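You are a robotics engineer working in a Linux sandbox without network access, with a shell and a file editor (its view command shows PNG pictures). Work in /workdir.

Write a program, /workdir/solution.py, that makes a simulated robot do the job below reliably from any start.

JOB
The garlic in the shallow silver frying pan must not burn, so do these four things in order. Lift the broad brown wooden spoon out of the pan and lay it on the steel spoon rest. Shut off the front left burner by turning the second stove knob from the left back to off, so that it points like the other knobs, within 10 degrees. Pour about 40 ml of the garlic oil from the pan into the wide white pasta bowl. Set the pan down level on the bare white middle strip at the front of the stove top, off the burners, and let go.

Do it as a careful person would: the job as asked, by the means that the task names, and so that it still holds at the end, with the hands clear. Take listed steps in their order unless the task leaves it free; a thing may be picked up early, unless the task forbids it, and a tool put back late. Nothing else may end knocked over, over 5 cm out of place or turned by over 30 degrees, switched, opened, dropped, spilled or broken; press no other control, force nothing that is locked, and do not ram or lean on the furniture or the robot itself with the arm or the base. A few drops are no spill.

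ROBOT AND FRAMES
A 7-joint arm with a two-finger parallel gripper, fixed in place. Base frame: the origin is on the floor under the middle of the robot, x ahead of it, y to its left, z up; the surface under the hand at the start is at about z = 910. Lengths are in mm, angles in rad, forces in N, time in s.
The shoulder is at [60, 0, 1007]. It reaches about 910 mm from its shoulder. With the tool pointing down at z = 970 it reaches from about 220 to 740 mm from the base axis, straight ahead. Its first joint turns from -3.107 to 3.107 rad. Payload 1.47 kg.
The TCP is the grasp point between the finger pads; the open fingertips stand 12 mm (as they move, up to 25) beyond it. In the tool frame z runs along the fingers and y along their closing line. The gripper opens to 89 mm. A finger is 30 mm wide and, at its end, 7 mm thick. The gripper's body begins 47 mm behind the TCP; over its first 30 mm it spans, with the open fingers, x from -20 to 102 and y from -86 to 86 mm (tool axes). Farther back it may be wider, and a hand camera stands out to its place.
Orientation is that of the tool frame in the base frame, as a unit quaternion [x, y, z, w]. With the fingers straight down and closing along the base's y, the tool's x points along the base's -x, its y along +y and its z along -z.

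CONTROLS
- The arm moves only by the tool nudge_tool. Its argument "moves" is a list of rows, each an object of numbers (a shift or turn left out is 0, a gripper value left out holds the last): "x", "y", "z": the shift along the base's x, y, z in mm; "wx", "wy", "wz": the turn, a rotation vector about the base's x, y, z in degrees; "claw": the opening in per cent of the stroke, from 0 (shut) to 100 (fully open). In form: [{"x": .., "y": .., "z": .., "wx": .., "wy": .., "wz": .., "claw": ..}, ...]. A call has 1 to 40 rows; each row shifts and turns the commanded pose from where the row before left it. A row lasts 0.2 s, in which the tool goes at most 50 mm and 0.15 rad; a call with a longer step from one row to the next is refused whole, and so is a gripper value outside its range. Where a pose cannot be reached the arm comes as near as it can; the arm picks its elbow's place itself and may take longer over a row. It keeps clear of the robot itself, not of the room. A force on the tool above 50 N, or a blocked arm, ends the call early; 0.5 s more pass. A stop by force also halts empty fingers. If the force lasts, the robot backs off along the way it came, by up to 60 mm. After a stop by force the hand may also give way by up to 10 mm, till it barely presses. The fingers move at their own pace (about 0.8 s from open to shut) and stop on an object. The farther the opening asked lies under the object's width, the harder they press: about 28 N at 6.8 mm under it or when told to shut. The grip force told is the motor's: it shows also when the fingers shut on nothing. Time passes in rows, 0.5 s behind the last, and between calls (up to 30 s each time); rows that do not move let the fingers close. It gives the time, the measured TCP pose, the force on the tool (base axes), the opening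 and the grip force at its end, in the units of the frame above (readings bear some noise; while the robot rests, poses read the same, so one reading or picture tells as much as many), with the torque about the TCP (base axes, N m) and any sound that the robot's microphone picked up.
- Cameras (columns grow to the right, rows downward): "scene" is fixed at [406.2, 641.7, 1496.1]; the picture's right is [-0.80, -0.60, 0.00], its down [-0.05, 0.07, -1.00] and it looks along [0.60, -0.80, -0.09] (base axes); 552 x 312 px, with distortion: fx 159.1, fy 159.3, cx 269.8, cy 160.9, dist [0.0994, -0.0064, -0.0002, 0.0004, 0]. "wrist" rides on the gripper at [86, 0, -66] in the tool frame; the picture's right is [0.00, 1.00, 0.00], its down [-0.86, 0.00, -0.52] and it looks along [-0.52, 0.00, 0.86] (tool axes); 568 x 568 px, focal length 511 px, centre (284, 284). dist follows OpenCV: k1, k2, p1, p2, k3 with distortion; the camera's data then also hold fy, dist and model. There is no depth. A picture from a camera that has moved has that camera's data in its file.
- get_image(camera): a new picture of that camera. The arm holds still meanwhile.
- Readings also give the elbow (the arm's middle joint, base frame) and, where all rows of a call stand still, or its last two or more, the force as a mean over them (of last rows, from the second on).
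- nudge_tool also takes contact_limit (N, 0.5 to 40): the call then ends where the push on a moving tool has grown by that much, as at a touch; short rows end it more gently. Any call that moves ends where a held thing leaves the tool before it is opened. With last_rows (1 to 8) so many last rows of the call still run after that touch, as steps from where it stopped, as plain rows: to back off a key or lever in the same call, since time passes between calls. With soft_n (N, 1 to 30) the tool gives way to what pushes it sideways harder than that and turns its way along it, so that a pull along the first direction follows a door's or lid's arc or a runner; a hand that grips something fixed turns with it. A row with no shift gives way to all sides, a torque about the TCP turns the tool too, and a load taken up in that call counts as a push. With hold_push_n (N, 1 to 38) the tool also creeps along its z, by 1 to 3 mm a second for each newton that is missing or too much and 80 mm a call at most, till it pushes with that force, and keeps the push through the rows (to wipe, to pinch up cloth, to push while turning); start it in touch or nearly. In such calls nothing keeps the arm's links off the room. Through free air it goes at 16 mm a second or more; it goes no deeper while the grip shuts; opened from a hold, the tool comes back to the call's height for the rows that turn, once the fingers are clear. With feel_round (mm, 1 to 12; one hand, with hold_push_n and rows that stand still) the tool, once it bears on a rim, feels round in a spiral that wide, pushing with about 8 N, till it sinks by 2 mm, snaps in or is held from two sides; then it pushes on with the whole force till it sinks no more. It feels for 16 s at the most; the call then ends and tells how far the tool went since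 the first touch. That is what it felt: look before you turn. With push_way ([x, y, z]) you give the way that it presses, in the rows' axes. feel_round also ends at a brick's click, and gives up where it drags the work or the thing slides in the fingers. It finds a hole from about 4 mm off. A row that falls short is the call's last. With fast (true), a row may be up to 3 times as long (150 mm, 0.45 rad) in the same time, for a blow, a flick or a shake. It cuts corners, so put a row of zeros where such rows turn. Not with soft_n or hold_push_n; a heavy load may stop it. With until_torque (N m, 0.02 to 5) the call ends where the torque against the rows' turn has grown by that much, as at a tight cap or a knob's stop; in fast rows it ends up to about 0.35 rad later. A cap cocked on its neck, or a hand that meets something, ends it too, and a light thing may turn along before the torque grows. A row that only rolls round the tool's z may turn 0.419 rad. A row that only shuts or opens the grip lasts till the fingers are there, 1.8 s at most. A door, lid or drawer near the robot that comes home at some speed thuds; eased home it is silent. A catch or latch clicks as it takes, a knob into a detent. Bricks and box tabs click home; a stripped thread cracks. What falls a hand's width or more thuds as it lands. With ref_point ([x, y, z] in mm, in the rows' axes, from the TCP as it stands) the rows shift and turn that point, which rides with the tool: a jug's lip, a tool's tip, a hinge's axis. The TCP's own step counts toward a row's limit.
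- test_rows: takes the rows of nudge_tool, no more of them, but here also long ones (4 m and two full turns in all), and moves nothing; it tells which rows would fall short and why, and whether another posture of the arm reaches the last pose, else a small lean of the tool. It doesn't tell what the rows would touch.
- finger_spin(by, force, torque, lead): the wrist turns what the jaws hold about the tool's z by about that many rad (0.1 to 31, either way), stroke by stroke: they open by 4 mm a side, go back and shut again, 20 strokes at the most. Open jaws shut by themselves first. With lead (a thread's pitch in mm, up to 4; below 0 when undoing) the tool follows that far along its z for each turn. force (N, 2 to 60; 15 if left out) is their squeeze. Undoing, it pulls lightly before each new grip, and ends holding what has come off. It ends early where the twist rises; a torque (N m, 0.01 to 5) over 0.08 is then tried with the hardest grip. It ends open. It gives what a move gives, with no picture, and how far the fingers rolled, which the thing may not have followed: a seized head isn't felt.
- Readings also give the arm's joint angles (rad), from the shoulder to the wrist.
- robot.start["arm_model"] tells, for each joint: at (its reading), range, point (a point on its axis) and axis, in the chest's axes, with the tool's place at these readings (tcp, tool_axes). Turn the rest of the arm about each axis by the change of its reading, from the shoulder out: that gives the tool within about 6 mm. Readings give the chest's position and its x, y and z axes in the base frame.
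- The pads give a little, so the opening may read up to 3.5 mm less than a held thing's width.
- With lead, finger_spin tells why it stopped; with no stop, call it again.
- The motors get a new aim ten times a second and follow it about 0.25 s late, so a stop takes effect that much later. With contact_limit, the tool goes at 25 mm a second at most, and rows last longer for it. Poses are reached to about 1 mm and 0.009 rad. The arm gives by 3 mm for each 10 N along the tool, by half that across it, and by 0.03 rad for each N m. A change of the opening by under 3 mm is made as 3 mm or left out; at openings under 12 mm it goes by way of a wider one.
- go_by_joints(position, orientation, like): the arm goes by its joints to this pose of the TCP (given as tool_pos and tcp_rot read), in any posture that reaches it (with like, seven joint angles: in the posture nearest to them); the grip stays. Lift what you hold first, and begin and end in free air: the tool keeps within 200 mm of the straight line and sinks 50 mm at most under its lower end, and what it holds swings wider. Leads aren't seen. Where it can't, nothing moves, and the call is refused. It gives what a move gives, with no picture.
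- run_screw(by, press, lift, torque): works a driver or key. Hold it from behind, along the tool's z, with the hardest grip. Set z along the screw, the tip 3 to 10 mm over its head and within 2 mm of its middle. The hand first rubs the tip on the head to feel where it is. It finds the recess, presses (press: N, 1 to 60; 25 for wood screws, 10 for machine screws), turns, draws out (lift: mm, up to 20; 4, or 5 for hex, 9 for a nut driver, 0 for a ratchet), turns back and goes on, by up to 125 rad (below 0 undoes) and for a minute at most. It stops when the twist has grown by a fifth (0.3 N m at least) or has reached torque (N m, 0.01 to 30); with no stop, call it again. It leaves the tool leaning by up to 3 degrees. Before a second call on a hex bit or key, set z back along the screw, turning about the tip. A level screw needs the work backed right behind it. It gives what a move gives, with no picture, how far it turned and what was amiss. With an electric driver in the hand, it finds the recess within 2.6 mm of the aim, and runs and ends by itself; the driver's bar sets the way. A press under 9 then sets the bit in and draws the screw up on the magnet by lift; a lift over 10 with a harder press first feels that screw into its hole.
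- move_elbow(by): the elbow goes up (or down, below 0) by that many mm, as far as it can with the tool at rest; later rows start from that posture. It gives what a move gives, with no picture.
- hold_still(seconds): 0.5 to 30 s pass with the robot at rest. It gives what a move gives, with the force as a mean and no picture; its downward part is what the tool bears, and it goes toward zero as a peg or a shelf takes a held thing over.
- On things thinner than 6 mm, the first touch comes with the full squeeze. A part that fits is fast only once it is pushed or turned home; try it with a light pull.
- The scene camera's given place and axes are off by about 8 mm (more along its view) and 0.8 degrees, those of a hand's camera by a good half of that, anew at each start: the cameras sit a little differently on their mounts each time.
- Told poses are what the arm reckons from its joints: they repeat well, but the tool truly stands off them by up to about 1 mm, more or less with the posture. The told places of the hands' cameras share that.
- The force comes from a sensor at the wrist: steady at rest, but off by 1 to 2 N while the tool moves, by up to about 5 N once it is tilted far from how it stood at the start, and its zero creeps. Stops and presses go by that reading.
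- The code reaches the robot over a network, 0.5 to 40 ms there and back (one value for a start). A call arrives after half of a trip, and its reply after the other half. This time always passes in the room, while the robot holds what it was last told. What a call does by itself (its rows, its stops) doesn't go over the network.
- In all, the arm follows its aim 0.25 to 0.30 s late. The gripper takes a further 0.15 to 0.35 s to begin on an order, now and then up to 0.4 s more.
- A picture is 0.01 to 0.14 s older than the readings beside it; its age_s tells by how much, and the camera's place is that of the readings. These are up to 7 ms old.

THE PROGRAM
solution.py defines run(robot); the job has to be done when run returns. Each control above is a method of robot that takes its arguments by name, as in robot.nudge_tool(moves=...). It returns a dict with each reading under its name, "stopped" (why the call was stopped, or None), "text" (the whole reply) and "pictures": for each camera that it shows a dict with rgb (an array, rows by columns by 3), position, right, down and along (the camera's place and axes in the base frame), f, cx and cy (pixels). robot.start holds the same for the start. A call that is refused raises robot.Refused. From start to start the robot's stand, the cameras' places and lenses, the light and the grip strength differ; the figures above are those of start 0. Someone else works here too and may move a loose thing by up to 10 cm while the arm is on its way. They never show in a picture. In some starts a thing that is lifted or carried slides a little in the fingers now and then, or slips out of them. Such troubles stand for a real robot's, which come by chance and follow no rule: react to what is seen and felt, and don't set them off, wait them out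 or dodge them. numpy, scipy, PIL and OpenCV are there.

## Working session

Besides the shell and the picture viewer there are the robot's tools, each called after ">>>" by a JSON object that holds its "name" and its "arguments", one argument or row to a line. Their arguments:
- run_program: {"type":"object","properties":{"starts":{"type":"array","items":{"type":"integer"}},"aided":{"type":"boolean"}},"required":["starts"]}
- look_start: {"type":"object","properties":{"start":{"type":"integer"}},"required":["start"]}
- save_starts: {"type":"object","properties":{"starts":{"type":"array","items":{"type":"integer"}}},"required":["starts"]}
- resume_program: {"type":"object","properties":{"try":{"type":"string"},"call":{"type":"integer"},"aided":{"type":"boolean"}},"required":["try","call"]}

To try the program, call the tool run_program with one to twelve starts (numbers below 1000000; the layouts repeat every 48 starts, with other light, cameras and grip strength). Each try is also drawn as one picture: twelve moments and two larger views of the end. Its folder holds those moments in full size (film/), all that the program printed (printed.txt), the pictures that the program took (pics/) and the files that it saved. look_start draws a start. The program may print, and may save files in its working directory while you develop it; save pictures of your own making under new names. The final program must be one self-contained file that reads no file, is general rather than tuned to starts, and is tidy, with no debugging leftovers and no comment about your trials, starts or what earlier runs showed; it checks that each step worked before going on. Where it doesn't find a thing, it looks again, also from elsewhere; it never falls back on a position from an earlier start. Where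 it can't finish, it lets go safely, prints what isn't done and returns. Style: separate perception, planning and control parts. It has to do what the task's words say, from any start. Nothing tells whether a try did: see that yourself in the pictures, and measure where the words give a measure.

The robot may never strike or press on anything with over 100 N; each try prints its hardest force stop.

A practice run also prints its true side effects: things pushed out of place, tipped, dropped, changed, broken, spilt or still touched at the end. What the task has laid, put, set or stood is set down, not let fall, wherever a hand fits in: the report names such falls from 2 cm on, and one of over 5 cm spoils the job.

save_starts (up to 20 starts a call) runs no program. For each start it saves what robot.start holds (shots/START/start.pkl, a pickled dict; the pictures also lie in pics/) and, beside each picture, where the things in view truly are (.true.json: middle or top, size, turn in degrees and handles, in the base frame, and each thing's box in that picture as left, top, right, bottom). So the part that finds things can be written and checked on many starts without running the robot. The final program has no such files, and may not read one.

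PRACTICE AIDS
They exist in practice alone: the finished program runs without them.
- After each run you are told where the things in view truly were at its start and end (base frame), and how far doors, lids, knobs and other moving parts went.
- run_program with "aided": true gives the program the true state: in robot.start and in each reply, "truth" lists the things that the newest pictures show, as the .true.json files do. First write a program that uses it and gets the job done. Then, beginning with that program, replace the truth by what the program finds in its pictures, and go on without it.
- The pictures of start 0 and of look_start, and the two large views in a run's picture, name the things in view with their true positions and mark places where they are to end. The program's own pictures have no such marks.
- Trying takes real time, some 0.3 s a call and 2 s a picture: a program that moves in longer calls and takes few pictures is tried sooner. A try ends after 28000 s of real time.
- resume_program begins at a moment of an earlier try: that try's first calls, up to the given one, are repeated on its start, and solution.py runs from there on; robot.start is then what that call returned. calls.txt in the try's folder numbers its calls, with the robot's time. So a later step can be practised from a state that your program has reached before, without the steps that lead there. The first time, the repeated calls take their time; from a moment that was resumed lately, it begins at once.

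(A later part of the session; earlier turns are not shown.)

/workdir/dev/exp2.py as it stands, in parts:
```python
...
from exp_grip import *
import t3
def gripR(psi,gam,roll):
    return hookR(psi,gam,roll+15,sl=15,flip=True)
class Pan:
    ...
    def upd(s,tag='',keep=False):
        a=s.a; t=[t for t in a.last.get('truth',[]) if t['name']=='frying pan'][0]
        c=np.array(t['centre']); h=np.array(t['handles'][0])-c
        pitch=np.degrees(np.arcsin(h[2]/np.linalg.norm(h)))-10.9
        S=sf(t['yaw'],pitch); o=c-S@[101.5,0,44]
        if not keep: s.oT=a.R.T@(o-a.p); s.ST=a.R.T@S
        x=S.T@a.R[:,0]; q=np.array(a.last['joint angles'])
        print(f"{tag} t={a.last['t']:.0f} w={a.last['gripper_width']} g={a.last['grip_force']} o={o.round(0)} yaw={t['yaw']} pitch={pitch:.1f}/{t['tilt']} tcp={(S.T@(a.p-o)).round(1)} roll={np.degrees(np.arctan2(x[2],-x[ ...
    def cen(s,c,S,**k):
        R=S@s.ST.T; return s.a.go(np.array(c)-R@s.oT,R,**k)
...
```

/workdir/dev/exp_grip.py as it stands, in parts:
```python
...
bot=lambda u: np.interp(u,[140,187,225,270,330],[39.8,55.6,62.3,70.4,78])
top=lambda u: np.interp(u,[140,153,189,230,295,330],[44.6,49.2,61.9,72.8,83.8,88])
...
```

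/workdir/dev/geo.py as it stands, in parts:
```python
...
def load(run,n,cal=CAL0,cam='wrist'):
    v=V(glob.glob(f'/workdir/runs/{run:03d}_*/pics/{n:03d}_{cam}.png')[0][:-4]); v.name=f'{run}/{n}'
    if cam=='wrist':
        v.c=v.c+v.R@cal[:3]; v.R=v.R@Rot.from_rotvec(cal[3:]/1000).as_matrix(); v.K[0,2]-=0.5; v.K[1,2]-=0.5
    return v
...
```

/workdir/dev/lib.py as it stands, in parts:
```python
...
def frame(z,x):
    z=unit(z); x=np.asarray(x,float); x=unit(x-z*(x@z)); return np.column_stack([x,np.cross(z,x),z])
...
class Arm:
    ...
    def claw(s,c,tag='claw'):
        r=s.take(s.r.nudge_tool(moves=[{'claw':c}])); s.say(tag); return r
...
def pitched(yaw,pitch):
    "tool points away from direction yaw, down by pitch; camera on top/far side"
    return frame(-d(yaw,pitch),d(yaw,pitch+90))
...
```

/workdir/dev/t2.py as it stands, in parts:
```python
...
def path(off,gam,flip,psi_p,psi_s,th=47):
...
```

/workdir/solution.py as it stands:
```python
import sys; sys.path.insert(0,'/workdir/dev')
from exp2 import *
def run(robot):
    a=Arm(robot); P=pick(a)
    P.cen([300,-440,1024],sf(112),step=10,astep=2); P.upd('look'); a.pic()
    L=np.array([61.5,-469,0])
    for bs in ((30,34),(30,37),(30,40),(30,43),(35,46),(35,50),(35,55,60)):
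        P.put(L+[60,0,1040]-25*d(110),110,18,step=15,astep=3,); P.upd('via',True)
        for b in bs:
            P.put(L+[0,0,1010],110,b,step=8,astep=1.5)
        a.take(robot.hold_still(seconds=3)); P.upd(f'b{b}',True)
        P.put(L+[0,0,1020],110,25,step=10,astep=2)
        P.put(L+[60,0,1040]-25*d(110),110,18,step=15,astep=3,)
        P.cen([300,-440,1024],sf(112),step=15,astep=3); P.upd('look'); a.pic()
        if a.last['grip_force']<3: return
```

View /tmp/m.png

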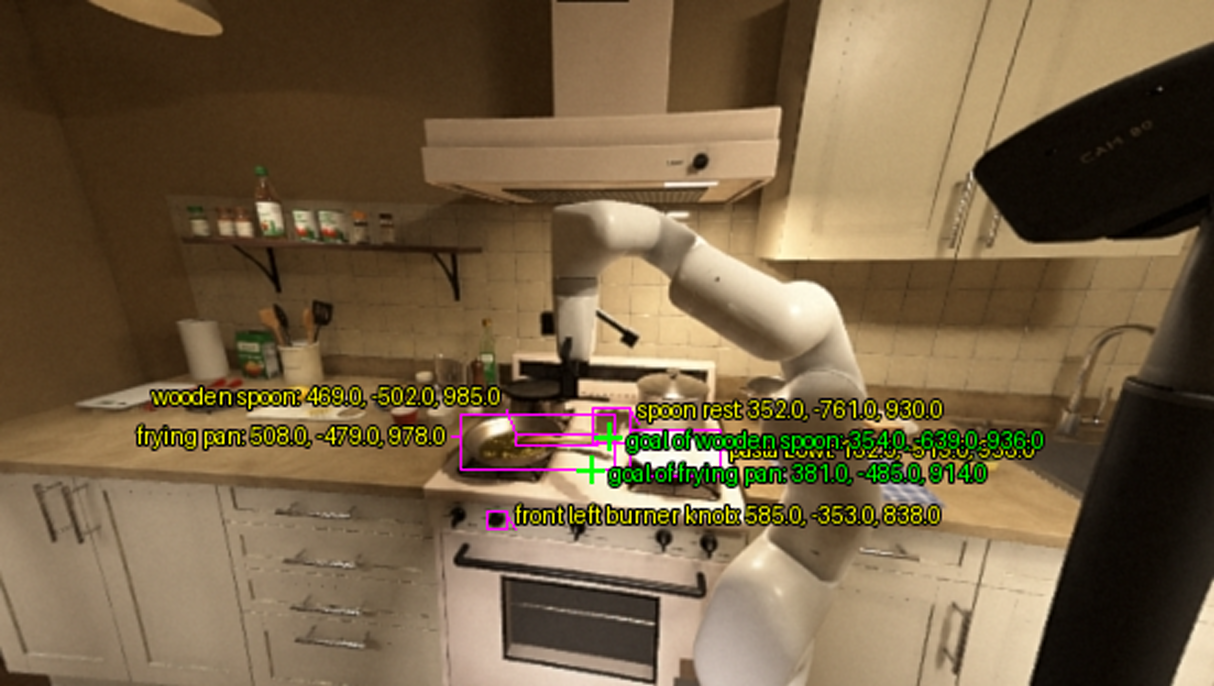

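View /tmp/m2.png

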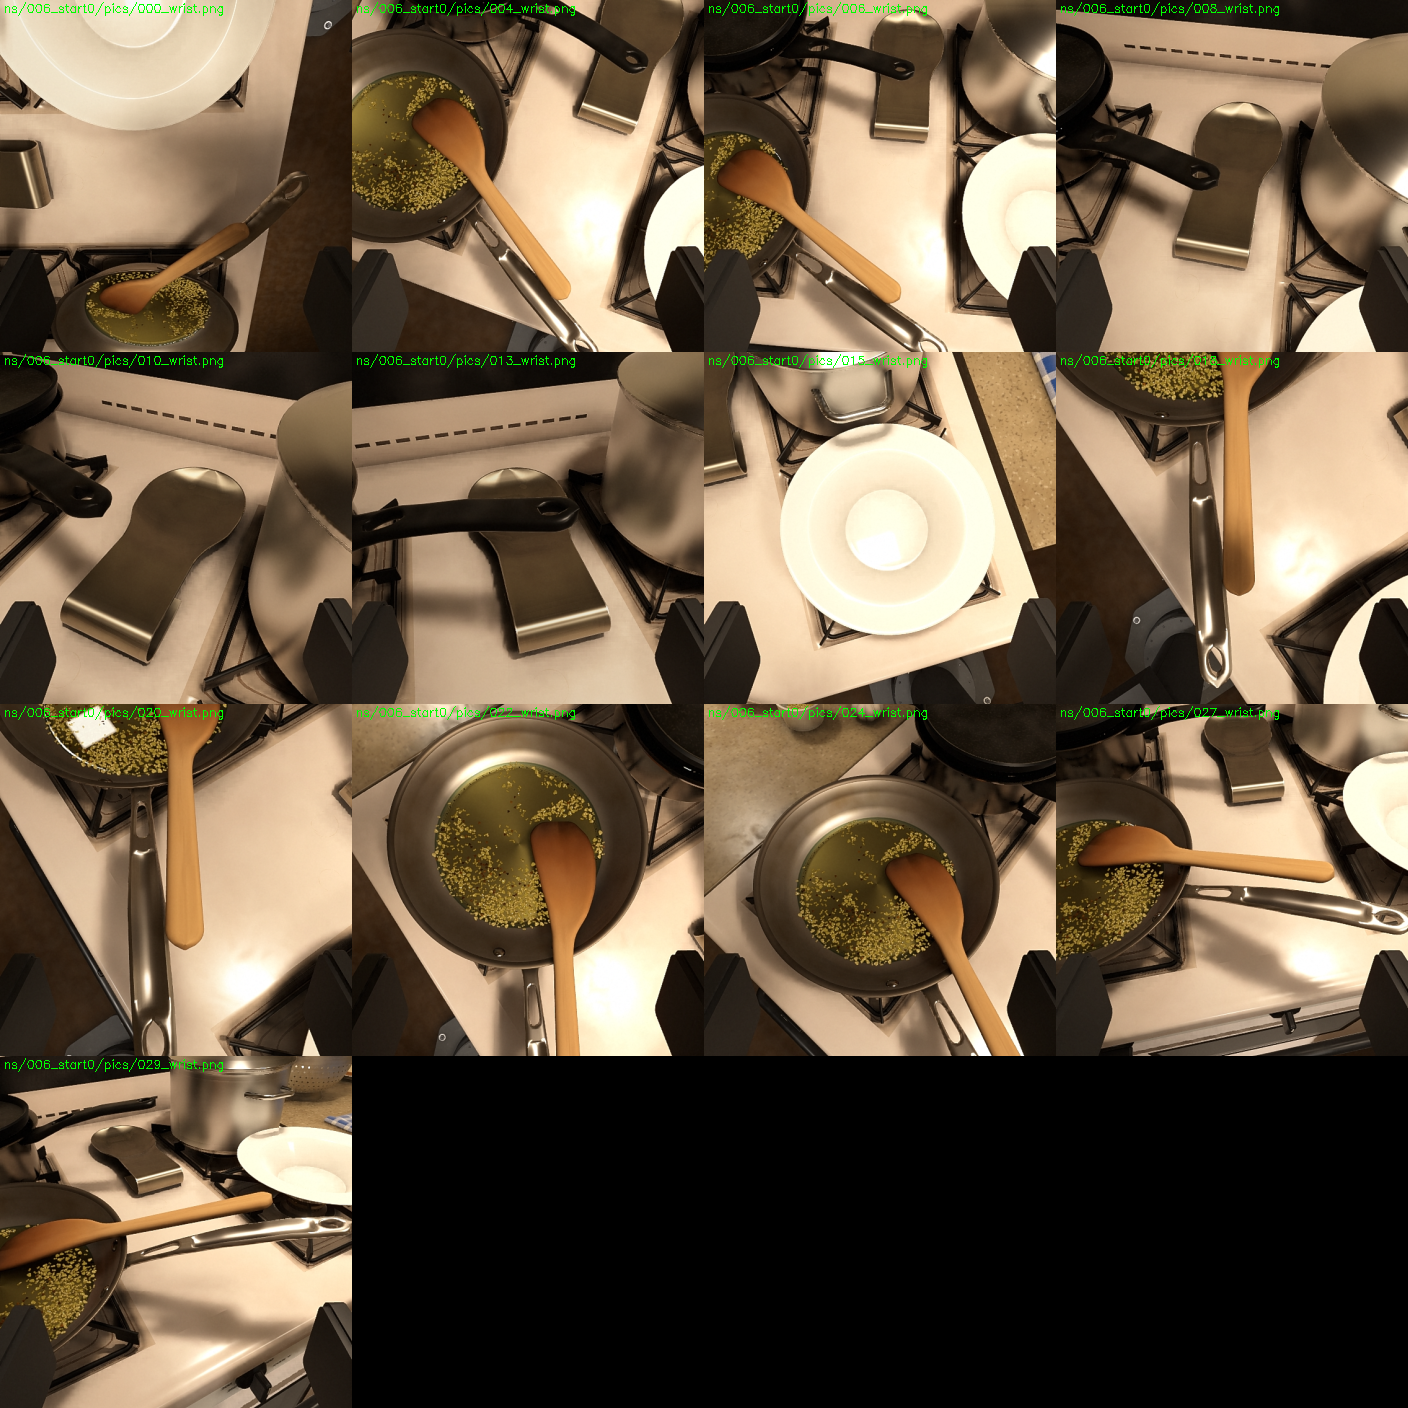

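```bash
cd /workdir; cat runs/009_start0/solution.py runs/010_start0/solution.py; cut -c1-210 runs/009_start0/printed.txt | sed 's/F=.*w=/w=/' | head -40; cut -c1-230 runs/010_start0/printed.txt| sed 's/F=.*w=/w=/' | head -14; cat dev/ba.py; python3 - <<'EOF'
import json,glob,collections
c=collections.Counter(); k=collections.Counter()
for f in glob.glob('shots/*/pics/*scene.true.json'):
    T=json.load(open(f))['things']
    for t in T:
        c[t['name']]+=1
        if t['name']=='front left burner knob': k[t['now']]+=1
print(c,k)
EOF
```

```text
import sys; sys.path.insert(0,'/workdir/dev')
from lib import *
def sf(yaw,tilt): return np.column_stack([d(yaw,tilt),d(yaw+90),d(yaw,tilt+90)])
def run(robot):
    a=Arm(robot)
    jgo(a,[250,-400,1180],pitched(120,80),like=[-1.1,-0.3,0,1.7,0,1.3,0])
    a.claw(38)
    s,pitch,depth=110,65,10
    yaw=147; S=sf(147,18); o=np.array([369,-452,985.])+d(57)*4.5; g=o+S[:,0]*s
    R=pitched(yaw,pitch); nrm=S[:,2]
    p=g+nrm*(15*abs(np.cos(np.radians(pitch-18)))-depth)-R[:,2]*24.5
    a.go(p+nrm*50,R); a.go(p+nrm*15,R); a.go(p,R,step=3,contact_limit=3,tag='down'); a.claw(0)
    tipT=a.R.T@(o-S[:,0]*152.5-a.p); ST=a.R.T@S
    def put(tip,yaw,tilt,**k):
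        R=sf(yaw,tilt)@ST.T; return a.go(np.array(tip)-R@tipT,R,**k)
    a.go(a.p+[0,0,80],step=15,tag='lift')
    put([254,-570,1005],89,18,step=25,astep=5); a.pic()
    put([254,-580,975],89,18,step=25)
    put([250,-812,945],89,16,step=20); a.pic()
    put([250,-815,940],89,7,step=10,astep=2); print(tget(a,'wooden spoon'))
    put([250,-815,915],89,7,step=2,contact_limit=2.5,tag='lay'); print(tget(a,'wooden spoon'))
    a.claw(45);  print(tget(a,'wooden spoon'))
    a.go(a.p-a.R[:,2]*80); print(tget(a,'wooden spoon'))
    a.go([260,-380,1200],pitched(95,50)); a.pic()
    a.go([400,-250,1100],pitched(110,50))
    R=frame([0,-1,0],[1,0,0])
    print(robot.test_rows(moves=a.rows([485,-180,900],R))['text'])
    a.go([485,-150,950],frame(-d(90,15),[0,0,1])); a.pic()
    a.go([485,-170,838],frame([0,-1,0],[0,0,1])); a.pic()
    a.go([485,-170,838],R); a.pic(); a.pic('scene')
import sys; sys.path.insert(0,'/workdir/dev')
from lib import *
def run(robot):
    a=Arm(robot)
    a.claw(30)
    a.go([485,-250,838]); a.go([485,-276,838],step=3,contact_limit=5,tag='in'); a.claw(0)
    R=rot([0,-1,0],95)@a.R
    r=a.go(None,R,astep=4,until_torque=0.4,tag='turn'); print(r['text'])
    a.claw(35); a.go(a.p+[0,110,0]); print(tget(a,'front left burner knob'))
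    a.go([485,-150,950],frame(-d(90,15),[0,0,1])); a.pic()
    a.go([400,-250,1120],pitched(110,50))
    a.go([330,-370,1120],pitched(152,80)); a.claw(50)
    o=np.array([497,-477,934.])
    u,h,sl=205,64.5,15
    R=pitched(152,90+sl)
    p=o+d(152)*u+[0,0,h]
    a.go(p-R[:,2]*60,R); a.pic(); a.go(p+R[:,2]*-5,R,step=4,contact_limit=4,tag='down'); a.claw(0); print(tget(a,'frying pan'))
    a.take(robot.hold_still(seconds=1)); a.say('ref')
    for i in range(4):
        a.go(a.p+[0,0,6],step=2,tag='lift'); print(tget(a,'frying pan'))
jgo t=2.8 p=[ 250.1 -400.1 1179.9] err [ 0.1 -0.1 -0.1] 0.1 w=88.8 g=0.0 q=[-1.1  -0.21 -0.03  1.7   0.01  1.48 -0.08] stop=None
claw t=4.4 p=[ 250.2 -399.9 1180.2]  w=34.0 g=0.1 q=[-1.1  -0.21 -0.03  1.7   0.01  1.48 -0.08] stop=None
 t=6.0 p=[ 287.9 -393.8 1088.4] err [-0.1  0.3 -0.6] 0.3 w=34.0 g=0.0 q=[-0.98 -0.38 -0.14  2.2   0.21  0.94 -0.63] stop=None
 t=6.8 p=[ 279.4 -388.4 1056.8] err [ 0.4 -0.2  1.1] 0.4 w=34.0 g=0.1 q=[-0.97 -0.4  -0.16  2.31  0.22  0.86 -0.67] stop=None
down t=8.5 p=[ 274.4 -385.2 1040.9] err [-0.7  0.4 -0.5] 0.2 w=34.0 g=0.0 q=[-0.97 -0.41 -0.16  2.36  0.22  0.82 -0.68] stop=None
claw t=9.7 p=[ 274.5 -385.2 1041. ]  w=21.6 g=28.1 q=[-0.97 -0.41 -0.16  2.36  0.22  0.82 -0.68] stop=None
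lift t=11.4 p=[ 275.  -385.  1120.8] err [ 0.5  0.2 -0.2] 0.1 w=21.6 g=27.7 q=[-1.   -0.42 -0.13  2.14  0.2   1.05 -0.62] stop=None
 t=14.4 p=[ 257.8 -310.1 1107.9] err [-0.8 -0.7 -0.2] 0.3 w=21.6 g=28.0 q=[-1.34 -0.71  0.36  2.35  0.    1.09  0.57] stop=None
 t=15.4 p=[ 259.  -318.8 1077.4] err [ 0.4  0.6 -0.7] 0.3 w=21.6 g=28.0 q=[-1.35 -0.69  0.37  2.42 -0.01  1.    0.59] stop=None
 t=18.3 p=[ 253.8 -548.  1039.3] err [-0.9 -0.1  0.3] 0.0 w=21.6 g=28.3 q=[-1.49  0.04  0.31  1.95 -0.3   0.74  0.59] stop=None
 t=19.9 p=[ 255.  -539.9  991.2] err [ 0.1 -0.4 -0.3] 0.5 w=21.6 g=27.7 q=[-1.48  0.02  0.28  2.18 -0.58  0.42  0.87] stop=None
{'name': 'wooden spoon', 'centre': [249.0, -664.0, 958.0], 'size': [305.0, 72.0, 10.0], 'yaw': 89.0, 'tilt': 7, 'foot_top_z': [935.0, 981.0]}
lay t=22.7 p=[ 255.  -540.2  975.2] err [ 0.1 -0.7  8.7] 0.4 w=21.6 g=28.2 q=[-1.47  0.04  0.27  2.19 -0.68  0.39  0.96] stop=stopped in row 11: the force on the tool ch
{'name': 'wooden spoon', 'centre': [248.0, -664.0, 944.0], 'size': [305.0, 72.0, 10.0], 'yaw': 89.0, 'tilt': 6, 'foot_top_z': [923.0, 965.0]}
claw t=24.0 p=[ 255.1 -540.2  975.5]  w=39.6 g=0.0 q=[-1.47  0.04  0.27  2.19 -0.67  0.4   0.95] stop=None
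{'name': 'wooden spoon', 'centre': [248.0, -663.0, 943.0], 'size': [305.0, 72.0, 10.0], 'yaw': 89.0, 'tilt': 8, 'foot_top_z': [917.0, 970.0]}
 t=25.4 p=[ 256.4 -492.4 1040.3] err [-0.   0.6  0.2] 0.0 w=39.6 g=0.0 q=[-1.41 -0.19  0.27  2.26 -0.44  0.54  0.78] stop=None
{'name': 'wooden spoon', 'centre': [248.0, -663.0, 943.0], 'size': [305.0, 72.0, 10.0], 'yaw': 89.0, 'tilt': 8, 'foot_top_z': [917.0, 970.0]}
 t=27.1 p=[ 259.7 -379.7 1200.4] err [-0.3  0.3  0.4] 0.2 w=39.6 g=0.1 q=[-1.25 -0.61  0.22  2.19 -0.21  0.92  0.52] stop=None
 t=28.9 p=[ 400.  -250.1 1099.4] err [ 0.  -0.1 -0.6] 0.3 w=39.6 g=0.1 q=[-1.06 -0.68  0.49  2.44 -0.15  0.74  0.74] stop=None
every row is in reach
 t=30.6 p=[ 485.5 -150.2  949.8] err [ 0.5 -0.2 -0.2] 0.2 w=39.6 g=0.0 q=[-1.62 -1.17  1.63  2.37 -0.22  0.74  1.77] stop=None
 t=31.8 p=[ 484.6 -170.2  838.1] err [-0.4 -0.2  0.1] 0.1 w=39.6 g=0.0 q=[-1.75 -1.53  1.96  2.27 -0.16  0.73  2.07] stop=None
 t=35.0 p=[ 484.8 -170.4  838.4] err [-0.2 -0.4  0.4] 0.1 w=39.6 g=0.1 q=[-1.92 -1.2   2.06  2.23 -0.65  0.87  0.84] stop=None
claw t=36.2 p=[ 484.7 -170.2  838.6]  w=26.4 g=0.1 q=[-1.92 -1.2   2.07  2.23 -0.64  0.87  0.84] stop=None
 t=37.2 p=[ 485.8 -249.5  837.8] err [ 0.8  0.5 -0.2] 0.2 w=26.4 g=0.2 q=[-2.07 -1.29  2.    2.24 -0.74  0.67  0.9 ] stop=None
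in t=39.5 p=[ 484.7 -275.8  837.7] err [-0.3  0.2 -0.3] 0.2 w=26.4 g=0.0 q=[-2.12 -1.33  1.98  2.24 -0.77  0.6   0.92] stop=None
claw t=40.9 p=[ 484.6 -275.9  838.1]  w=9.6 g=27.6 q=[-2.12 -1.33  1.98  2.24 -0.77  0.6   0.92] stop=None
turn t=46.3 p=[ 485.  -275.9  837.9] err [ 0.4  0.  -0.2] 4.9 w=9.6 g=27.9 q=[-1.99 -1.62  1.92  2.29 -0.21  0.45  2.1 ] stop=stopped in row 24: the torque grew by the amount asked; the comma
t: 46.3
tool_pos: [485.0, -275.9, 837.9]
tcp_rot: [-0.501, 0.503, -0.498, -0.498]
ft_force: [2.9, 0.9, 2.0]
moment: [0.25, 0.2, -0.31]
gripper_width: 9.6
grip_force: 27.9
joint angles: [-1.993, -1.618, 1.918, 2.286, -0.211, 0.449, 2.1]
elbow: [225.2, 245.9, 974.9]
import glob,itertools
from geo import *
from scipy.optimize import least_squares
from scipy.spatial.transform import Rotation as Rot
def matches(vs):
    sift=cv2.SIFT_create(contrastThreshold=0.02); F=[]
    for v in vs:
        g=cv2.cvtColor(v.im,cv2.COLOR_BGR2GRAY); m=np.full(g.shape,255,np.uint8); m[380:,:110]=0; m[380:,460:]=0
        k,d=sift.detectAndCompute(g,m); F.append((np.array([p.pt for p in k])-0.25,d))
    bf=cv2.BFMatcher(); O=[]
    for i,j in itertools.combinations(range(len(vs)),2):
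        if np.linalg.norm(vs[i].c-vs[j].c)<20: continue
        for a,b in bf.knnMatch(F[i][1],F[j][1],k=2):
            if a.distance<0.7*b.distance: O.append((i,j,*F[i][0][a.queryIdx],*F[j][0][a.trainIdx]))
    return np.array(O)
def resid(x,vs,O,pp=(0,0)):
    dR=Rot.from_rotvec(x[3:6]/1000).as_matrix()
    C=np.array([v.c+v.R@x[:3] for v in vs]); R=np.array([v.R@dR for v in vs])
    i=O[:,0].astype(int); j=O[:,1].astype(int); f=vs[0].f*(1+(x[6]/1000 if len(x)>6 else 0))
    def ray(k,uv):
        r=np.einsum('nij,nj->ni',R[k],np.c_[(uv-283.5)/f,np.ones(len(k))]); return r/np.linalg.norm(r,axis=1)[:,None]
    a=ray(i,O[:,2:4]); b=ray(j,O[:,4:6]); t=C[j]-C[i]; t/=np.linalg.norm(t,axis=1)[:,None]
    e=np.einsum('ni,ni->n',np.cross(a,b),t)
    return f*e/np.sqrt((np.cross(a,t)**2).sum(1)+(np.cross(b,t)**2).sum(1))
if __name__=='__main__':
    fs=sorted(glob.glob('/workdir/runs/00[56]_start0/pics/*wrist.png')); fs=[f for f in fs if '000_' not in f]
    vs=[V(f[:-4]) for f in fs]; O=matches(vs); r=resid(np.zeros(6),vs,O); O=O[abs(r)<10]; print(len(O),np.median(abs(r)))
    for n in (6,7):
        s=least_squares(resid,np.zeros(n),args=(vs,O),loss='cauchy',f_scale=0.7); print(s.x.round(2),np.median(abs(s.fun)),np.sqrt(np.diag(np.linalg.inv(s.jac.T@s.jac))).round(2))
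Counter({'wooden spoon': 55, 'spoon rest': 55, 'front left burner knob': 55, 'frying pan': 55, 'pasta bowl': 55, 'stove middle strip': 55, 'burner grate': 44, 'front right burner knob': 31, 'back right burner knob': 22, 'stock pot lid': 19, 'oven knob': 16, 'hood light knob': 11, 'stock pot': 8, 'back left burner knob': 1}) Counter({90.0: 55})
```

```bash
cd /workdir; cat > dev/aided1.py <<'EOF'
import sys; sys.path.insert(0,'/workdir/dev')
from exp2 import *
NAMES=('wooden spoon','spoon rest','frying pan','pasta bowl')
class MArm(Arm):
    prev={}; held=None; inh=None; n=0
    def T(s,name): return [t for t in s.last['truth'] if t['name']==name][0]
    def say(s,*k): pass
    def take(s,r):
        p0=getattr(s,'p',None); super().take(r); s.n+=1
        if r.get('stopped') and not any(x in r['stopped'] for x in('force on the tool ch','torque grew')): print(f"[{s.n} {s.ph}] STOP {r['stopped'][:110]}")
        if 'sound' in r.get('text','').lower(): print(f'[{s.n} {s.ph}]',[l for l in r['text'].split('\n') if 'sound' in l.lower()])
        for nm in NAMES:
            t=s.T(nm); c=np.array(t['centre'])
            if nm==s.held:
                h=s.R.T@(c-s.p)
                if s.inh is not None and np.linalg.norm(h-s.inh)>4: print(f"[{s.n} {s.ph}] t={r['t']:.0f} SLIDE {nm} {(h-s.inh).round(0)} w={r['gripper_width']} g={r['grip_force']}"); s.inh=h
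                if s.inh is None: s.inh=h
            elif nm in s.prev and np.linalg.norm(c-s.prev[nm][0])>4:
                print(f"[{s.n} {s.ph}] t={r['t']:.0f} MOVED {nm} by {c-s.prev[nm][0]} yaw {t['yaw']-s.prev[nm][1]} tcp dist {np.linalg.norm(p0-s.prev[nm][0]):.0f}->{np.linalg.norm(s.p-s.prev[nm][0]):.0f}")
            s.prev[nm]=(c,t['yaw'])
        return r
    def goto(s,p=None,R=None,**k):
        for _ in range(3):
            r=s.go(p,R,**k)
            if not r['stopped']: break
        return r
def run(robot):
    MArm.ph='start'; MArm.prev={}; a=MArm(robot)
    sh=np.array(a.T('stove middle strip')['top'])-[281,-435,914]
    jgo(a,sh*0.5+[250,-400,1180],pitched(120,80),like=[-1.1,-0.3,0,1.7,0,1.3,0]); a.claw(38)
    a.ph='spoon'
    def spoon():
        t=a.T('wooden spoon'); S=sf(t['yaw'],t['tilt']); return np.array(t['centre'])+S[:,1]*-4.5,S,t
    for dz in (100,50,15,0):
        o,S,t=spoon(); R=pitched(t['yaw'],65); n=S[:,2]
        p=o+S[:,0]*110+n*(15*abs(np.cos(np.radians(65-t['tilt'])))-10)-R[:,2]*24.5
        a.go(p+n*dz,R,**(dict(step=3,contact_limit=3) if dz==0 else {}))
    a.claw(0); print('spoon w',a.last['gripper_width'],'g',a.last['grip_force']); a.held='wooden spoon'; a.inh=None; a.take(a.last)
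    def put(tip,yaw,tilt,**k):
        o,S,t=spoon(); tipT=a.R.T@(o-S[:,0]*152.5-a.p); ST=a.R.T@S
        R=sf(yaw,tilt)@ST.T; return a.go(np.array(tip)-R@tipT,R,**k)
    a.go(a.p+[0,0,65],step=15); a.ph='carry spoon'
    def rest(s,z):
        t=a.T('spoon rest'); c=np.array(t['centre'])+d(t['yaw'])*(s-122); c[2]=z; return c,t['yaw']+180
    if a.last['gripper_width']<5: print('LOST'); return
    put(*rest(-20,1005),18,step=25,astep=5); put(*rest(-10,975),18,step=25); put(*rest(120,960),16,step=20); put(*rest(245,945),12,step=20)
    if a.last['gripper_width']<5: print('LOST'); return
    put(*rest(252,945),4,step=10,astep=2); put(*rest(252,925),4,step=2,contact_limit=2.5); a.held=None
    a.ph='laid'; a.claw(45); a.go(a.p-a.R[:,2]*80); t=a.T('wooden spoon'); print('spoon',np.array(t['centre'])-sh,t['yaw'],t['tilt'])
    a.go(sh+[330,-330,1150],pitched(100,50))
    a.ph='knob'; K=np.array([485,-276,838])+sh; R=frame([0,-1,0],[1,0,0])
    jgo(a,K+[0,110,120],R,like=[-0.1,0,0,2.2,-1.6,1.4,0]); print('q',np.round(a.last['joint angles'],1),end=' ')
    a.go(K+[0,60,0],claw=30); a.go(K+[0,26,0]); a.go(K,step=3,contact_limit=5); a.claw(0)
    a.go(None,rot([0,-1,0],95)@a.R,astep=4,until_torque=0.4); print(np.round(a.last['joint angles'],1),'knob',a.T('front left burner knob')['now'],'t',a.last['t'])
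    a.claw(35); a.go(a.p+[0,100,0]); a.go(a.p+[0,0,150])
    a.ph='pan'; P=Pan(a); u,gam,roll=213,75,33
    for dz in (150,70,30,0):
        t=a.T('frying pan'); psi=t['yaw']; o=np.array(t['centre'])-sf(psi)@[101.5,0,44]
        G=o+sf(psi)@[u,0,(bot(u-24)+top(u+24))/2]-gripR(psi,gam,0)[:,2]*7; R=gripR(psi,gam,roll-12)
        if dz==150: jgo(a,G-R[:,2]*120+[0,0,30],R,like=[-0.8,-0.3,0.4,2.6,-1.6,1.4,1.2]); a.claw(60)
        else: a.go(G-R[:,2]*dz+[0,0,3],R,**(dict(step=10,contact_limit=5) if dz==0 else {}))
    a.go(G,gripR(psi,gam,roll),astep=3); a.claw(0); a.held='frying pan'; a.inh=None; a.take(a.last); a.ph='lift'
    a.go(a.p+[0,0,15],step=3); P.upd('lift'); z0=G[2]
    P.cen(o+[0,12,80],sf(psi),step=8,astep=1); a.ph='carry'
    P.cen(sh+[300,-440,1024],sf(105),step=10,astep=2); P.upd('look')
    if a.last['gripper_width']<5: print('LOST'); return
    L=np.array(a.T('pasta bowl')['centre'])*[1,1,0]; a.ph='pour'; ps=102
    P.put(L+[60,0,1045]-25*d(ps),ps,18,step=15,astep=3)
    L=np.array(a.T('pasta bowl')['centre'])*[1,1,0]
    for b in (30,41): P.put(L+[0,0,1010],ps,b,step=8,astep=1.5)
    a.take(robot.hold_still(seconds=3)); P.upd('pour',True)
    P.put(L+[0,0,1020],ps,25,step=10,astep=2); P.put(L+[60,0,1045]-25*d(ps),ps,18,step=15,astep=3); a.ph='back'
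    P.cen(sh+[300,-440,1024],sf(105),step=15,astep=3); P.upd('look')
    if a.last['gripper_width']<5: print('LOST'); return
    a.ph='down'; ps=118; C=sh+[281,-398,914]
    P.cen(C+[25,5,85],sf(ps),step=10,astep=2); P.cen(C+[25,5,35],sf(ps),step=8,astep=2); P.upd('low',False); P.cen(C+[0,0,25],sf(ps),step=6,astep=2);  P.cen(C+[0,0,5],sf(ps),step=4,astep=2)
    a.take(robot.hold_still(seconds=0.5)); M0=np.linalg.norm(a.last['moment']); 
    for i in range(8):
        a.take(robot.nudge_tool(moves=[{'z':-2},{'z':0},{'z':0}])); M=np.linalg.norm(a.last['moment']); print(round(M-M0,2),end=' ')
        if M<M0-0.25: break
    P.upd('touch',True); a.held=None; a.ph='release'; w=a.last['gripper_width']
    a.claw((w+2)/0.89); a.claw((w+16)/0.89); a.go(a.p-a.R[:,2]*70,step=10); P.upd('end',True)
EOF
cat > solution.py <<'EOF'
import sys; sys.path.insert(0,'/workdir/dev')
from aided1 import run
EOF
```

```text
(no output)
```

>>> {"name": "run_program", "arguments": {
  "starts": [0,3],
  "aided": true
}}

```text
start 0: the program ran to its end; ended at 106 s after 53 calls; force stops 0; side effects: none; picture: runs/030_start0/film.png
truly, at the start (base frame, mm): wooden spoon middle [369.0, -452.0, 985.0], turned 147.0 degrees; spoon rest middle [252.0, -711.0, 930.0], turned -91.0 degrees; front left burner knob middle [485.0, -303.0, 838.0], turned to 90.0 degrees (shut 0.0, open 165.0); frying pan middle [408.0, -429.0, 978.0], turned 152.0 degrees; pasta bowl middle [62.0, -469.0, 956.0], turned 180.0 degrees; stove middle strip top [281.0, -435.0, 914.0], turned 180.0 degrees; burner grate middle [62.0, -472.0, 922.0], turned 180.0 degrees; stock pot lid middle [62.0, -699.0, 1094.0], turned -90.0 degrees; stock pot middle [62.0, -699.0, 1003.0], turned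 -90.0 degrees; burner grate middle [62.0, -696.0, 922.0], turned 0.0 degrees; oven knob middle [283.0, -303.0, 838.0], turned to 0.0 degrees (shut 0.0, open 265.0); burner grate middle [500.0, -472.0, 922.0], turned -180.0 degrees
truly, at the end (base frame, mm): wooden spoon middle [248.0, -689.0, 944.0], turned 89.0 degrees; spoon rest middle [252.0, -711.0, 930.0], turned -91.0 degrees; front left burner knob middle [485.0, -303.0, 838.0], turned to -0.0 degrees (shut 0.0, open 165.0); frying pan middle [235.0, -309.0, 958.0], turned 119.0 degrees; pasta bowl middle [54.0, -471.0, 956.0], turned 178.0 degrees; stove middle strip top [281.0, -435.0, 914.0], turned 180.0 degrees; front right burner knob middle [81.0, -303.0, 838.0], turned to 0.0 degrees (shut 0.0, open 165.0); back right burner knob middle [-19.0, -303.0, 838.0], turned to 0.0 degrees (shut 0.0, open 165.0); burner grate middle [62.0, -473.0, 922.0], turned -180.0 degrees; back left burner knob middle [585.0, -303.0, 838.0], turned to 0.0 degrees (shut 0.0, open 165.0); burner grate middle [502.0, -472.0, 922.0], turned 179.0 degrees
truly, parts that move: front left burner knob turns from 0 (shut) to 165 (open) degrees: 90 at the start, -0 to 90 on the way, -0 at the end; oven knob turns from 0 (shut) to 265 (open) degrees: 0 at the start, 0 to 0 on the way, 0 at the end; back left burner knob turns from 0 (shut) to 165 (open) degrees: 0 at the start, 0 to 0 on the way, 0 at the end; oven door turns from 0 (shut) to 88 (open) degrees: -0 at the start, -0 to -0 on the way, -0 at the end; hood light knob turns from 0 (shut) to 90 (open) degrees: 90 at the start, 90 to 90 on the way, 90 at the end; front right burner knob turns from 0 (shut) to 165 (open) degrees: 0 at the start, 0 to 0 on the way,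 0 at the end; back right burner knob turns from 0 (shut) to 165 (open) degrees: 0 at the start, 0 to 0 on the way, 0 at the end
spoon w 21.6 g 27.7
spoon [ 248. -689.  944.] 89.0 4
q [ 0.7  0.4 -0.6  2.3 -1.3  1.5  1. ] [ 0.5  0.8 -0.6  2.2 -1.4  1.2  2.8] knob -0.0 t 43.8
lift t=61 w=36.4 g=27.3 o=[ 496. -483.  960.] yaw=150.0 pitch=-2.9/4 tcp=[213.7  -5.4  64.4] roll=30.7 cl=87 j3=0.24 
look t=70 w=36.4 g=27.8 o=[ 299. -438. 1026.] yaw=105.0 pitch=0.1/3 tcp=[213.3  -6.2  64.6] roll=30.8 cl=88 j3=0.42 
pour t=82 w=34.8 g=23.6 o=[  35. -344. 1066.] yaw=102.0 pitch=39.6/39 tcp=[213.6  -6.6  65. ] roll=29.1 cl=81 j3=-0.08 
look t=90 w=34.8 g=23.5 o=[ 301. -442. 1028.] yaw=105.0 pitch=-1.4/4 tcp=[213.9  -6.3  65.4] roll=29.0 cl=88 j3=0.30 
low t=94 w=34.8 g=23.6 o=[ 307. -391.  946.] yaw=118.0 pitch=0.9/4 tcp=[214.2  -4.6  65.3] roll=29.4 cl=56 j3=0.35 
[49 down] t=96 MOVED pasta bowl by [-7. -2.  0.] yaw 359.0 tcp dist 313->294
-0.25 -0.28 touch t=101 w=34.8 g=23.5 o=[ 282. -398.  918.] yaw=119.0 pitch=-0.7/3 tcp=[214.2  -6.6  65. ] roll=28.9 cl=41 j3=0.33 
end t=106 w=50.4 g=0.0 o=[ 284. -397.  913.] yaw=119.0 pitch=0.5/0 tcp=[233.9 -71.2  72.2] roll=28.9 cl=43 j3=0.41

start 3: the program ran to its end; ended at 107 s after 55 calls; force stops 0; side effects: none; picture: runs/030_start3/film.png
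truly, at the start (base frame, mm): wooden spoon middle [469.0, -502.0, 985.0], turned 147.0 degrees; spoon rest middle [352.0, -761.0, 930.0], turned -91.0 degrees; front left burner knob middle [585.0, -353.0, 838.0], turned to 90.0 degrees (shut 0.0, open 165.0); frying pan middle [508.0, -479.0, 978.0], turned 152.0 degrees; pasta bowl middle [162.0, -519.0, 956.0], turned 180.0 degrees; stove middle strip top [381.0, -485.0, 914.0], turned 180.0 degrees
truly, at the end (base frame, mm): frying pan middle [333.0, -360.0, 958.0], turned 119.0 degrees; pasta bowl middle [152.0, -522.0, 956.0], turned 179.0 degrees; stove middle strip top [381.0, -485.0, 914.0], turned 180.0 degrees; front right burner knob middle [181.0, -353.0, 838.0], turned to 0.0 degrees (shut 0.0, open 165.0); back right burner knob middle [81.0, -353.0, 838.0], turned to 0.0 degrees (shut 0.0, open 165.0); burner grate middle [161.0, -522.0, 922.0], turned -179.0 degrees; burner grate middle [600.0, -523.0, 922.0], turned 180.0 degrees
truly, parts that move: front left burner knob turns from 0 (shut) to 165 (open) degrees: 90 at the start, -0 to 90.2 on the way, -0 at the end; oven knob turns from 0 (shut) to 265 (open) degrees: 0 at the start, 0 to 0 on the way, 0 at the end; front right burner knob turns from 0 (shut) to 165 (open) degrees: 0 at the start, 0 to 0 on the way, 0 at the end; back right burner knob turns from 0 (shut) to 165 (open) degrees: 0 at the start, 0 to 0 on the way, 0 at the end; back left burner knob turns from 0 (shut) to 165 (open) degrees: 0 at the start, 0 to 0 on the way, 0 at the end; oven door turns from 0 (shut) to 88 (open) degrees: -0 at the start, -0 to -0 on the way, -0 at the end; hood light knob turns from 0 (shut) to 90 (open) degrees: 90 at the start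, 90 to 90 on the way, 90 at the end
spoon w 21.6 g 27.8
spoon [ 249. -689.  944.] 89.0 4
q [ 0.7  0.7 -0.8  1.9 -1.2  1.2  0.8] [ 0.5  1.1 -0.9  1.8 -1.1  0.9  2.6] knob -0.0 t 42.5
lift t=60 w=36.5 g=28.3 o=[ 598. -530.  958.] yaw=151.0 pitch=-2.9/4 tcp=[214.   -6.5  65.2] roll=30.2 cl=89 j3=0.09 
look t=70 w=36.5 g=27.4 o=[ 399. -490. 1024.] yaw=105.0 pitch=0.5/3 tcp=[214.2  -6.2  65.4] roll=30.7 cl=89 j3=0.21 
pour t=82 w=34.3 g=24.7 o=[ 136. -395. 1067.] yaw=102.0 pitch=39.4/39 tcp=[214.5  -6.6  65.4] roll=28.8 cl=88 j3=-0.02 
[44 pour] t=84 SLIDE frying pan [3. 3. 2.] w=34.3 g=24.6
look t=89 w=34.3 g=24.4 o=[ 401. -492. 1030.] yaw=105.0 pitch=-1.8/4 tcp=[214.5  -6.1  65.5] roll=28.8 cl=88 j3=0.19 
low t=93 w=34.3 g=23.8 o=[ 408. -443.  951.] yaw=118.0 pitch=-0.3/3 tcp=[215.1  -5.1  65.8] roll=28.6 cl=87 j3=0.24 
[49 down] t=95 MOVED pasta bowl by [-8. -3.  0.] yaw 0.0 tcp dist 313->295
-0.16 -0.2 -0.23 -0.27 touch t=102 w=34.1 g=23.8 o=[ 380. -449.  916.] yaw=118.0 pitch=-1.0/2 tcp=[214.7  -5.9  65.5] roll=27.8 cl=88 j3=0.21 
end t=107 w=49.7 g=0.0 o=[ 382. -448.  913.] yaw=119.0 pitch=0.5/0 tcp=[234.  -74.   68.4] roll=28.0 cl=144 j3=0.26
```

```bash
cd /workdir; python3 - <<'EOF'
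s=open('dev/exp2.py').read()
s=s.replace('''        print(f"{tag} t=''','''        if tag in SHOW or not SHOW: print(f"{tag} t=''').replace('import t3\n','import t3\nSHOW=[]\n')
open('dev/exp2.py','w').write(s)
s=open('dev/aided1.py').read()
s=s.replace("NAMES=(","SHOW+=['lift','pour']\nNAMES=(").replace("print('q',np.round(a.last['joint angles'],1),end=' ')","pass").replace("print(np.round(a.last['joint angles'],1),'knob'","print('knob'").replace("print(round(M-M0,2),end=' ')","pass")
open('dev/aided1.py','w').write(s)
EOF
```

```text
(no output)
```

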